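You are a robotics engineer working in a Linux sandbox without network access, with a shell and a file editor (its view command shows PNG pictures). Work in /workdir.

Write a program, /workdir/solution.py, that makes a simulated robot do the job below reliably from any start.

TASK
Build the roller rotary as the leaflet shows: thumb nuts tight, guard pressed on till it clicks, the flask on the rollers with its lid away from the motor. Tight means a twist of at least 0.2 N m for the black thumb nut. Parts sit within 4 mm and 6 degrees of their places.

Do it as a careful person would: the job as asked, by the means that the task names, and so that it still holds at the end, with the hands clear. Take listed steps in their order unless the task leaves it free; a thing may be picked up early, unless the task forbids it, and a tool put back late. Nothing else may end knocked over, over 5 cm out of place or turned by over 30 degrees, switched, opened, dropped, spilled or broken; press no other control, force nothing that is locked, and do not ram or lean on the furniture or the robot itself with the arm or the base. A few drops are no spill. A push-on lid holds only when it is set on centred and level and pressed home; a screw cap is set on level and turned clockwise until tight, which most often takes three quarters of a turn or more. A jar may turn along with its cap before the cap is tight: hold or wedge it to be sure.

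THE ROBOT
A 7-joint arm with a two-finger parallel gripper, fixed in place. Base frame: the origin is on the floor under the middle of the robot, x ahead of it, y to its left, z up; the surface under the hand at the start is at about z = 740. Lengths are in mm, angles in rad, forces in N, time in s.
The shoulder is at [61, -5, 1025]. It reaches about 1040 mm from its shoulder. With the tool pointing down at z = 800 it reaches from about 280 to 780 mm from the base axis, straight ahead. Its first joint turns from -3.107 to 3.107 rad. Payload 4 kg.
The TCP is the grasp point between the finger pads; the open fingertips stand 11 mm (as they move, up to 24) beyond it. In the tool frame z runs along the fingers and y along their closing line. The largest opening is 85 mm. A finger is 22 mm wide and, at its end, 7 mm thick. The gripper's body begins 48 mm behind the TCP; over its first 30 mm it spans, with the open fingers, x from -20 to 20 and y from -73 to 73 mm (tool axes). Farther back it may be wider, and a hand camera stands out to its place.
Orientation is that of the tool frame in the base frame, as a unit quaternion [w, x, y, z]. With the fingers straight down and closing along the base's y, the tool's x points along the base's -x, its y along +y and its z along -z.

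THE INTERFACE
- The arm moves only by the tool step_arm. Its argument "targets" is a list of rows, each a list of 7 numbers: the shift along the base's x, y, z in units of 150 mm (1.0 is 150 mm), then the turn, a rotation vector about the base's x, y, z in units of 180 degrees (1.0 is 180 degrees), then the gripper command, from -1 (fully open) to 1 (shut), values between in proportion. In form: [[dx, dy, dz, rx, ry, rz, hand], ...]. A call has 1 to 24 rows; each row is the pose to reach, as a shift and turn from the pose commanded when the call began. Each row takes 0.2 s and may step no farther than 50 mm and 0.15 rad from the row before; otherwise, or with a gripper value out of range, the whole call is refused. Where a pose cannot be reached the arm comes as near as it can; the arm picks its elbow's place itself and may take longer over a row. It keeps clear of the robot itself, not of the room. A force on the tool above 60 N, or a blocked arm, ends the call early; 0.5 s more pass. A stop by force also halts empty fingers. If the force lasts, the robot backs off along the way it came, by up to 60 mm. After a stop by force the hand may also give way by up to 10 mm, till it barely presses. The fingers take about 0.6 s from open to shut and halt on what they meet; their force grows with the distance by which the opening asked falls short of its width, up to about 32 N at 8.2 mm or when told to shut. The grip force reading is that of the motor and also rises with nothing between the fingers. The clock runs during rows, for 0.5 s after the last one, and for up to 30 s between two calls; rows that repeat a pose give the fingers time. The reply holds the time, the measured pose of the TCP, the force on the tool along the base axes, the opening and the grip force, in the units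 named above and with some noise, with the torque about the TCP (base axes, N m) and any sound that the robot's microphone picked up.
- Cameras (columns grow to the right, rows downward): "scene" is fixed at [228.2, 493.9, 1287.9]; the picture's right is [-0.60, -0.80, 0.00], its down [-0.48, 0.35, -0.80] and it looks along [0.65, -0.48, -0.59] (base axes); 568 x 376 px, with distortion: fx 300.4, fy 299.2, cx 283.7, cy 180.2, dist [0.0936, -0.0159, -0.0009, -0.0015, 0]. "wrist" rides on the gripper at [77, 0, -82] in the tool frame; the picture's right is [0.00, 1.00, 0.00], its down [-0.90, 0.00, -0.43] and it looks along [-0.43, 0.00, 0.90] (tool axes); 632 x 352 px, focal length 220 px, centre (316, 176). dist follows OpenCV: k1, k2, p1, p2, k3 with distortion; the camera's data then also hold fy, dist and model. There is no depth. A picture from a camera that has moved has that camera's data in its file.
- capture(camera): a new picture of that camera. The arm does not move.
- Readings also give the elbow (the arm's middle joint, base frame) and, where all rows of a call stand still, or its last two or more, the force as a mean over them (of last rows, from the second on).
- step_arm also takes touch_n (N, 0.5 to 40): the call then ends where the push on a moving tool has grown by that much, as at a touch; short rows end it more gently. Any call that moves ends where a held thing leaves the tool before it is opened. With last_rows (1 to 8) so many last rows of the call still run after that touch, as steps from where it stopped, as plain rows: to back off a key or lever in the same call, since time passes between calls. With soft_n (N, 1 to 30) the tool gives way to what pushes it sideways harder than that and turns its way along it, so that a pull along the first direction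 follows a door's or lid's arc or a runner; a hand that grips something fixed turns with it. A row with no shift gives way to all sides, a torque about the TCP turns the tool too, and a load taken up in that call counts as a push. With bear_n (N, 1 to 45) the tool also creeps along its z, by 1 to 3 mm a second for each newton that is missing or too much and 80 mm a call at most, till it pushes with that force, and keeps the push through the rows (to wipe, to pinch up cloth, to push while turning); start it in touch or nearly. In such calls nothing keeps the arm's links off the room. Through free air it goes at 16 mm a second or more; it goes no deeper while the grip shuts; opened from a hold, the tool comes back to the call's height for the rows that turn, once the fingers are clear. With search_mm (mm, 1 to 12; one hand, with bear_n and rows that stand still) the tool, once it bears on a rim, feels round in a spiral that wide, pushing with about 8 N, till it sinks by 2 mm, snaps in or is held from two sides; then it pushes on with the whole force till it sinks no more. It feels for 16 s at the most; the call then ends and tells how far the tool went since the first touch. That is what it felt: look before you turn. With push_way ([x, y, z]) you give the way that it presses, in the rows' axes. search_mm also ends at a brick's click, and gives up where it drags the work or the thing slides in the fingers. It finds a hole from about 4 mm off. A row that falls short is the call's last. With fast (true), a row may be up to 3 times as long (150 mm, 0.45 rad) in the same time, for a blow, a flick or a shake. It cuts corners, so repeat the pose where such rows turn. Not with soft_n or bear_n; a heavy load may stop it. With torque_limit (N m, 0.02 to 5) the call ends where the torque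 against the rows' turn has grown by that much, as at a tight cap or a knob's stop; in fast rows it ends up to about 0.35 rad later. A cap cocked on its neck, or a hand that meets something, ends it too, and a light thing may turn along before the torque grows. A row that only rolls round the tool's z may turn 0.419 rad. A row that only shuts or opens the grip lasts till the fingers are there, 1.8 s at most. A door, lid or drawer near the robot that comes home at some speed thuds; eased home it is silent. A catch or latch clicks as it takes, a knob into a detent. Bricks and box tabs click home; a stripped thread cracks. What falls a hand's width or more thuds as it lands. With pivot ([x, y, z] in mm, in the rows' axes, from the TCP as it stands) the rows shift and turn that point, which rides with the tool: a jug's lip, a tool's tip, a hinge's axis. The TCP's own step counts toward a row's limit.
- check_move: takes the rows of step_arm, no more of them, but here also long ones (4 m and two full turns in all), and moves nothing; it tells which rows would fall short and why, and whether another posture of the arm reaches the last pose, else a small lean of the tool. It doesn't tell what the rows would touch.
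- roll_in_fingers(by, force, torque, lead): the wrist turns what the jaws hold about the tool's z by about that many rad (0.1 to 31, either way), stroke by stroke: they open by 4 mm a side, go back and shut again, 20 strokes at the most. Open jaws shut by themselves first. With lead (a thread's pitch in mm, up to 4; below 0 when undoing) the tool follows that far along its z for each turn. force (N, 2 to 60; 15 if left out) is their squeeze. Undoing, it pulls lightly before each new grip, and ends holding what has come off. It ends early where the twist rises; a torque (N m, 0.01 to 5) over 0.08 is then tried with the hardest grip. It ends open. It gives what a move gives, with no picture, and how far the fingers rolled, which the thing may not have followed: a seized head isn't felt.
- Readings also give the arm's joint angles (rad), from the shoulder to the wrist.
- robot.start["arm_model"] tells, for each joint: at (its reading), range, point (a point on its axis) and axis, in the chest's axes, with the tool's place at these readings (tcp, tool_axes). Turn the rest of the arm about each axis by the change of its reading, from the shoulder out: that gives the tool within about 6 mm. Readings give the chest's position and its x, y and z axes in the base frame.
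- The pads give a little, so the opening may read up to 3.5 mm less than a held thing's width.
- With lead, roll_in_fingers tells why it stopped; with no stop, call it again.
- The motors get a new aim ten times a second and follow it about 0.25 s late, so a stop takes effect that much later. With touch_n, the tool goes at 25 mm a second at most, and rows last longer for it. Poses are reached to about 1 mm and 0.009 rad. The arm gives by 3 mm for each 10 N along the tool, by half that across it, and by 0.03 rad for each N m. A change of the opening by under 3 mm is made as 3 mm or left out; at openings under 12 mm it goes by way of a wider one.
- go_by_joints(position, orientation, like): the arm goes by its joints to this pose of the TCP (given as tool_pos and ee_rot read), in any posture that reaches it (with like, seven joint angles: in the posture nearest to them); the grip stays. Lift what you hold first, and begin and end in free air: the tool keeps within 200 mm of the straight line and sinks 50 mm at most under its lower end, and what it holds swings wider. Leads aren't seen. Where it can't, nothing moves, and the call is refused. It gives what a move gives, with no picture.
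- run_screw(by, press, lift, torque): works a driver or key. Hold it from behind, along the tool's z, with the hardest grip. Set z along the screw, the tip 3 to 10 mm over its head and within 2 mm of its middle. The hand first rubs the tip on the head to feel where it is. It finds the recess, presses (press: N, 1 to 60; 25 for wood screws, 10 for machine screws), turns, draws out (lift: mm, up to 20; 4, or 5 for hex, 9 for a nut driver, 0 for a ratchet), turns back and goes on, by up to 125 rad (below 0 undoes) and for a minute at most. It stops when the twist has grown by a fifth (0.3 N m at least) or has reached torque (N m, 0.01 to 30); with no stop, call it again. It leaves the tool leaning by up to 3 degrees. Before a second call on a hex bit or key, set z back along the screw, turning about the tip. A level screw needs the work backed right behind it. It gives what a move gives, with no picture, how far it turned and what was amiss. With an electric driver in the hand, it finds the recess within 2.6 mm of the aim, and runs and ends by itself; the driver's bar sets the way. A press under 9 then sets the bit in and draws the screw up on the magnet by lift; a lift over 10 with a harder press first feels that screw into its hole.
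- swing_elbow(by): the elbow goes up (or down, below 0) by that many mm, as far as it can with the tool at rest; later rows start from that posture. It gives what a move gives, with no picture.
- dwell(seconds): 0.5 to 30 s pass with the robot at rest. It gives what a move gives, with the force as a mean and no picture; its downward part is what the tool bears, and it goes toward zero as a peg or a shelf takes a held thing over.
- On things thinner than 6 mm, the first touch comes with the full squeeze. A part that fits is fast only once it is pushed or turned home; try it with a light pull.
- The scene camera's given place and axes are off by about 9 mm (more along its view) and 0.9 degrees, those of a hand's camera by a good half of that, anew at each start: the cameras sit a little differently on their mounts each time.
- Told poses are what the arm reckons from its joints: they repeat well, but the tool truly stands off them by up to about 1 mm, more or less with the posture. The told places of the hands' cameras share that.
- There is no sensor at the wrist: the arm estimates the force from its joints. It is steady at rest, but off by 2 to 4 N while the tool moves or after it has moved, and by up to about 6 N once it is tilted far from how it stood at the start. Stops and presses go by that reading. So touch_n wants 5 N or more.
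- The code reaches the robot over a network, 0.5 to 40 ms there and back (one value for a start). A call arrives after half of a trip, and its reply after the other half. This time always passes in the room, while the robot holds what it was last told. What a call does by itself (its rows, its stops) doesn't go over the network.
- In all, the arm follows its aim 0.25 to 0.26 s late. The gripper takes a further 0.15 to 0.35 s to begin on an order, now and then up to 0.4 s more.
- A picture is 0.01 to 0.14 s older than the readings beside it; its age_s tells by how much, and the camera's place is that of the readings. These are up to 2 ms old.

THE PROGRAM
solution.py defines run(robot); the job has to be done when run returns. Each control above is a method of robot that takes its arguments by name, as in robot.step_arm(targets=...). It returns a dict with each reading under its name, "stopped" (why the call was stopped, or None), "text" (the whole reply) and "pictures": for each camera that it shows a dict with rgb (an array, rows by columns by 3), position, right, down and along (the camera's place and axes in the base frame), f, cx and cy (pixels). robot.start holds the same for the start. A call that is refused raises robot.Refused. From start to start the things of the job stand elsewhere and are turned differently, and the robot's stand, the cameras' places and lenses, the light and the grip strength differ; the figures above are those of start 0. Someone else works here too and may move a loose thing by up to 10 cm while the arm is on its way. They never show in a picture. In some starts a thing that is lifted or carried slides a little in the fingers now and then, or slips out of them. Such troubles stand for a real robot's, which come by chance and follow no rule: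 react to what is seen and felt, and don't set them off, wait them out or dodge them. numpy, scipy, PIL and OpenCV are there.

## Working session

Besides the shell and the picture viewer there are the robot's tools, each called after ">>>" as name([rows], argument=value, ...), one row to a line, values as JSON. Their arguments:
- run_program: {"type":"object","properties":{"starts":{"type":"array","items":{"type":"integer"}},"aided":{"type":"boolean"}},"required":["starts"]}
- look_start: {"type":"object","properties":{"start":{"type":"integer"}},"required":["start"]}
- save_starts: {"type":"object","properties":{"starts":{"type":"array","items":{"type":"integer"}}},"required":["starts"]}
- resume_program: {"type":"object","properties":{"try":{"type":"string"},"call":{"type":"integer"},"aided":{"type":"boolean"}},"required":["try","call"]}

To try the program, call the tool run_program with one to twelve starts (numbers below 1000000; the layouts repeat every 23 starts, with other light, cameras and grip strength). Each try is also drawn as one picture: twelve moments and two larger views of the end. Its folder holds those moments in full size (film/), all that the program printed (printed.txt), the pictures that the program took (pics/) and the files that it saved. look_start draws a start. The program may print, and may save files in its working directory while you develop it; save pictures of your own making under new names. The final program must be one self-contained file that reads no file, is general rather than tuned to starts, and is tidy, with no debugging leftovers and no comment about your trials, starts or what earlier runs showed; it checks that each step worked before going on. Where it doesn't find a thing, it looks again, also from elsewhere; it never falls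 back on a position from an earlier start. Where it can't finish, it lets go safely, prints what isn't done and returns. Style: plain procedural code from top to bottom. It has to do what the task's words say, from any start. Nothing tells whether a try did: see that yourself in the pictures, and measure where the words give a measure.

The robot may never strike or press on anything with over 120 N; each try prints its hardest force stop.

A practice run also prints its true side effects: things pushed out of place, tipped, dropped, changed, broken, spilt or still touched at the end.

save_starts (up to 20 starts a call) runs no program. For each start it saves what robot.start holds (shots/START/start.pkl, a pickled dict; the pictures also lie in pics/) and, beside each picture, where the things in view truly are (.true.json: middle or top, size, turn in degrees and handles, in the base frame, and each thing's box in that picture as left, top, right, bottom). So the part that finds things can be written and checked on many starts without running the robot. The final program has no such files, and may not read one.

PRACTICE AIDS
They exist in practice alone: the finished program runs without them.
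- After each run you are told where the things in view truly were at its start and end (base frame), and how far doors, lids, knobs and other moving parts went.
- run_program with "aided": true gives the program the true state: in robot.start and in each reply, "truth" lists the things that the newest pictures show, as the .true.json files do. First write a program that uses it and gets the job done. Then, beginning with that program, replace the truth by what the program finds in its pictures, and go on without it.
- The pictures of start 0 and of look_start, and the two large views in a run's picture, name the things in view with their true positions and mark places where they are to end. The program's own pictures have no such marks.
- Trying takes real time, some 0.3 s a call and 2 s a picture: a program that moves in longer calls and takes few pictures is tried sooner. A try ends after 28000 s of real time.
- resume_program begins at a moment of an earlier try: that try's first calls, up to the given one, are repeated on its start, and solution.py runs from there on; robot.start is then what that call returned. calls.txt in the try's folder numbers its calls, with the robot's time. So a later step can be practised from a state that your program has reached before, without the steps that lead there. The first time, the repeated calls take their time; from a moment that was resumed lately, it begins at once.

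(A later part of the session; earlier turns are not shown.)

View /workdir/runs/068_start305/film.png

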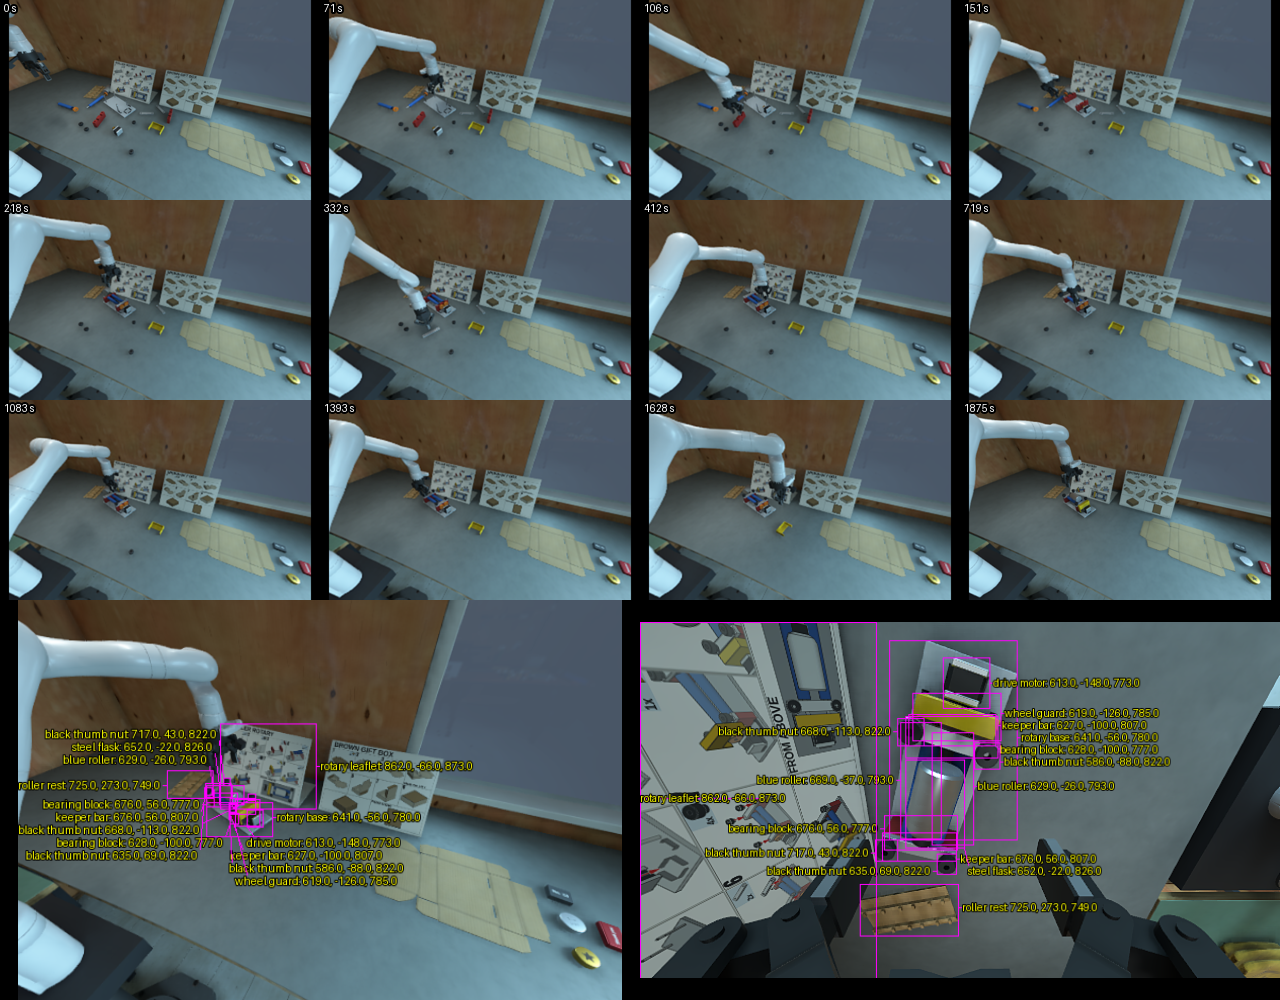

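```bash
cd /workdir && python - <<'E'
import re
s=open('dev/chk.py').read()
D='''D={294:"603 45 -95;611 141 -95;607 91 175;593 -72 175;592 -71 174;607 92 175;622 18 -95;580 22 -95;601 10 -95;650 88;550 -68;564 95;635 -76;610 118 -95",
295:"574 -22 -84;564 75 -84;585 -137 -174;569 26 6;585 -138 -174;569 25 6;597 -44 -84;556 -49 -84;578 -58 -84;628 -134;612 29;526 21;543 -142;566 52 -84",
296:"643 139 86;636 42 86;652 256 -4;640 91 -4;651 255 176;639 92 176;666 163 86;624 165 86;646 173 86;609 258;683 89;597 95;694 252;638 65 86",
297:"676 15 -89;675 113 -89;675 62 1;678 -101 -179;675 63 1;678 -102 0;698 -9 -89;656 -9 -89;677 -20 -89;632 61;718 63;722 -101;636 -102;675 89 -89",
298:"630 137 92;634 41 92;626 254 2;633 90 2;625 254 2;633 90 2;608 163 92;651 163 92;629 171 92;668 256;675 92;589 88;582 252;633 63 92",
299:"620 123 -93;626 220 -93;623 170 177;613 6 177;613 5 177;622 170 -4;598 101 -93;639 97 -93;618 87 -93;570 8;656 4;579 172;665 167;624 197 -93",
300:"618 106 -77;596 200 -77;608 151 13;644 -8 -167;644 -8 -167;607 151 13;645 85 -77;604 75 -77;626 72 -77;686 1;602 -18;566 142;650 161;602 178 -77",
301:"658 -40 -90;658 57 -90;659 7 180;658 -157 0;657 7 180;657 -157 179;679 -66 -90;638 -66 -90;658 -75 -90;615 -157;701 -157;701 7;615 7;658 34 -90",
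302:"625 46 -92;629 143 -92;627 93 178;621 -70 178;626 93 -2;621 -71 178;646 21 -92;604 22 -92;625 10 -92;670 91;584 94;578 -70;664 -73;628 120 -92",
303:"708 164 -104;731 258 -104;680 51 166;719 211 -14;719 210 -14;679 51 -14;722 136 -104;682 145 -104;699 130 -104;761 199;721 40;638 61;677 220;726 236 -104",
304:"608 10 -90;608 108 -90;608 57 180;608 -107 180;607 57 180;608 -106 0;630 -15 -90;588 -14 -90;609 -25 -90;651 57;565 57;651 -107;565 -107;608 84 -90",
305:"641 -56 73;613 -148 73;628 -100 162;676 56 163;627 -100 -18;676 56 -17;669 -37 73;629 -26 73;652 -22 73;717 43;668 -113;635 69;586 -88;619 -126 73"}
'''
a=s.index('D={'); b=s.index('K=[')
open('dev/chk68.py','w').write(s[:a]+D+s[b:])
E
python dev/chk68.py; for i in $(seq 294 305); do echo "== $i"; cat runs/068_start$i/printed.txt | cut -c1-160 | tail -25; done; ls runs/068_start305
```

```text
294 worst 1.2 mm guard 1.0 deg
295 worst 1.8 mm roller 0.0 deg
296 worst 1.4 mm roller 0.0 deg
297 worst 2.4 mm roller 1.0 deg
298 worst 1.5 mm motor 0.0 deg
299 worst 2.9 mm roller 1.0 deg
300 worst 1.4 mm block 0.0 deg
301 worst 1.1 mm block 1.0 deg
302 worst 1.9 mm roller 0.0 deg
303 worst 2.3 mm roller 0.0 deg
304 worst 2.2 mm roller 0.0 deg
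305 worst 1.6 mm block 1.0 deg
== 294
The rotary is built.
== 295
The rotary is built.
== 296
The rotary is built.
== 297
Trouble with a keeper bar on its studs: the bar is not where it was.
The rotary is built.
== 298
Trouble with the guard clicked on: the arm was stopped on its way (stopped in row 23: the held thing left the tool; the commanded pose is now the measured one).
The rotary is built.
== 299
Trouble with a keeper bar on its studs: the arm was stopped on its way (stopped in row 4: the held thing left the tool; the commanded pose is now the measured o
Trouble with the guard clicked on: the arm was stopped on its way (stopped in row 12: the held thing left the tool; the commanded pose is now the measured one).
The rotary is built.
== 300
The rotary is built.
== 301
The rotary is built.
== 302
Trouble with the motor in its pocket: the motor is not where it was.
Trouble with a keeper bar on its studs: the bar did not come up (stopped in row 6: the held thing left the tool; the commanded pose is now the measured one).
Trouble with a keeper bar on its studs: no grasp was found for the bar where it lay.
Trouble with a keeper bar on its studs: no grasp was found for the bar where it lay.
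The rotary is built.
== 303
Trouble with a thumb nut tight: the nut is not where it was.
The rotary is built.
== 304
The rotary is built.
== 305
Trouble with a keeper bar on its studs: the arm was stopped on its way (stopped in row 9: the held thing left the tool; the commanded pose is now the measured o
Trouble with a keeper bar on its studs: no grasp was found for the bar where it lay.
Trouble with a keeper bar on its studs: no grasp was found for the bar where it lay.
Trouble with a thumb nut tight: the arm was stopped on its way (stopped in row 6: the held thing left the tool; the commanded pose is now the measured one).
Trouble with the guard clicked on: the arm was stopped on its way (stopped in row 24: the held thing left the tool; the commanded pose is now the measured one).
Trouble with the guard clicked on: the arm was stopped on its way (stopped in row 5: the held thing left the tool; the commanded pose is now the measured one).
Trouble with the guard clicked on: the guard was not laid down (stopped in row 3: the held thing left the tool; the commanded pose is now the measured one).
Trouble with the guard clicked on: the arm was stopped on its way (stopped in row 1: the held thing left the tool; the commanded pose is now the measured one).
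Trouble with the guard clicked on: the arm was stopped on its way (stopped in row 19: the held thing left the tool; the commanded pose is now the measured one).
Trouble with the guard clicked on: the arm was stopped on its way (stopped in row 6: the held thing left the tool; the commanded pose is now the measured one).
The rotary is built.
calls.txt
film
film.png
pics
printed.txt
solution.py
```

```bash
cd /workdir && grep -nE "open\(|truth|pickle|imwrite|\.save|np\.load|start [0-9]|debug|TODO" solution.py; python -m pyflakes solution.py 2>&1 | head; head -30 solution.py
```

```text
python3.13: No module named pyflakes
import functools
import itertools
from types import SimpleNamespace

import cv2
import numpy as np
from scipy.sparse.csgraph import dijkstra
from scipy.spatial import cKDTree
from scipy.spatial.transform import Rotation

X, Y, Z = np.eye(3)
DEG = np.pi / 180


class Trouble(Exception):
    """A step did not work out; the message tells what was seen or felt."""


now = SimpleNamespace()  # the robot, its newest readings, and what is known of the room


# ---------------------------------------------------------------- poses (4 x 4, mm)

def pose(xyz=(0, 0, 0), turn=(0, 0, 0)):
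    """A pose from a place and a rotation vector or matrix."""
    out = np.eye(4)
    turn = np.asarray(turn, float)
    out[:3, :3] = turn if turn.ndim == 2 else cv2.Rodrigues(turn)[0]
    out[:3, 3] = xyz
    return out
```

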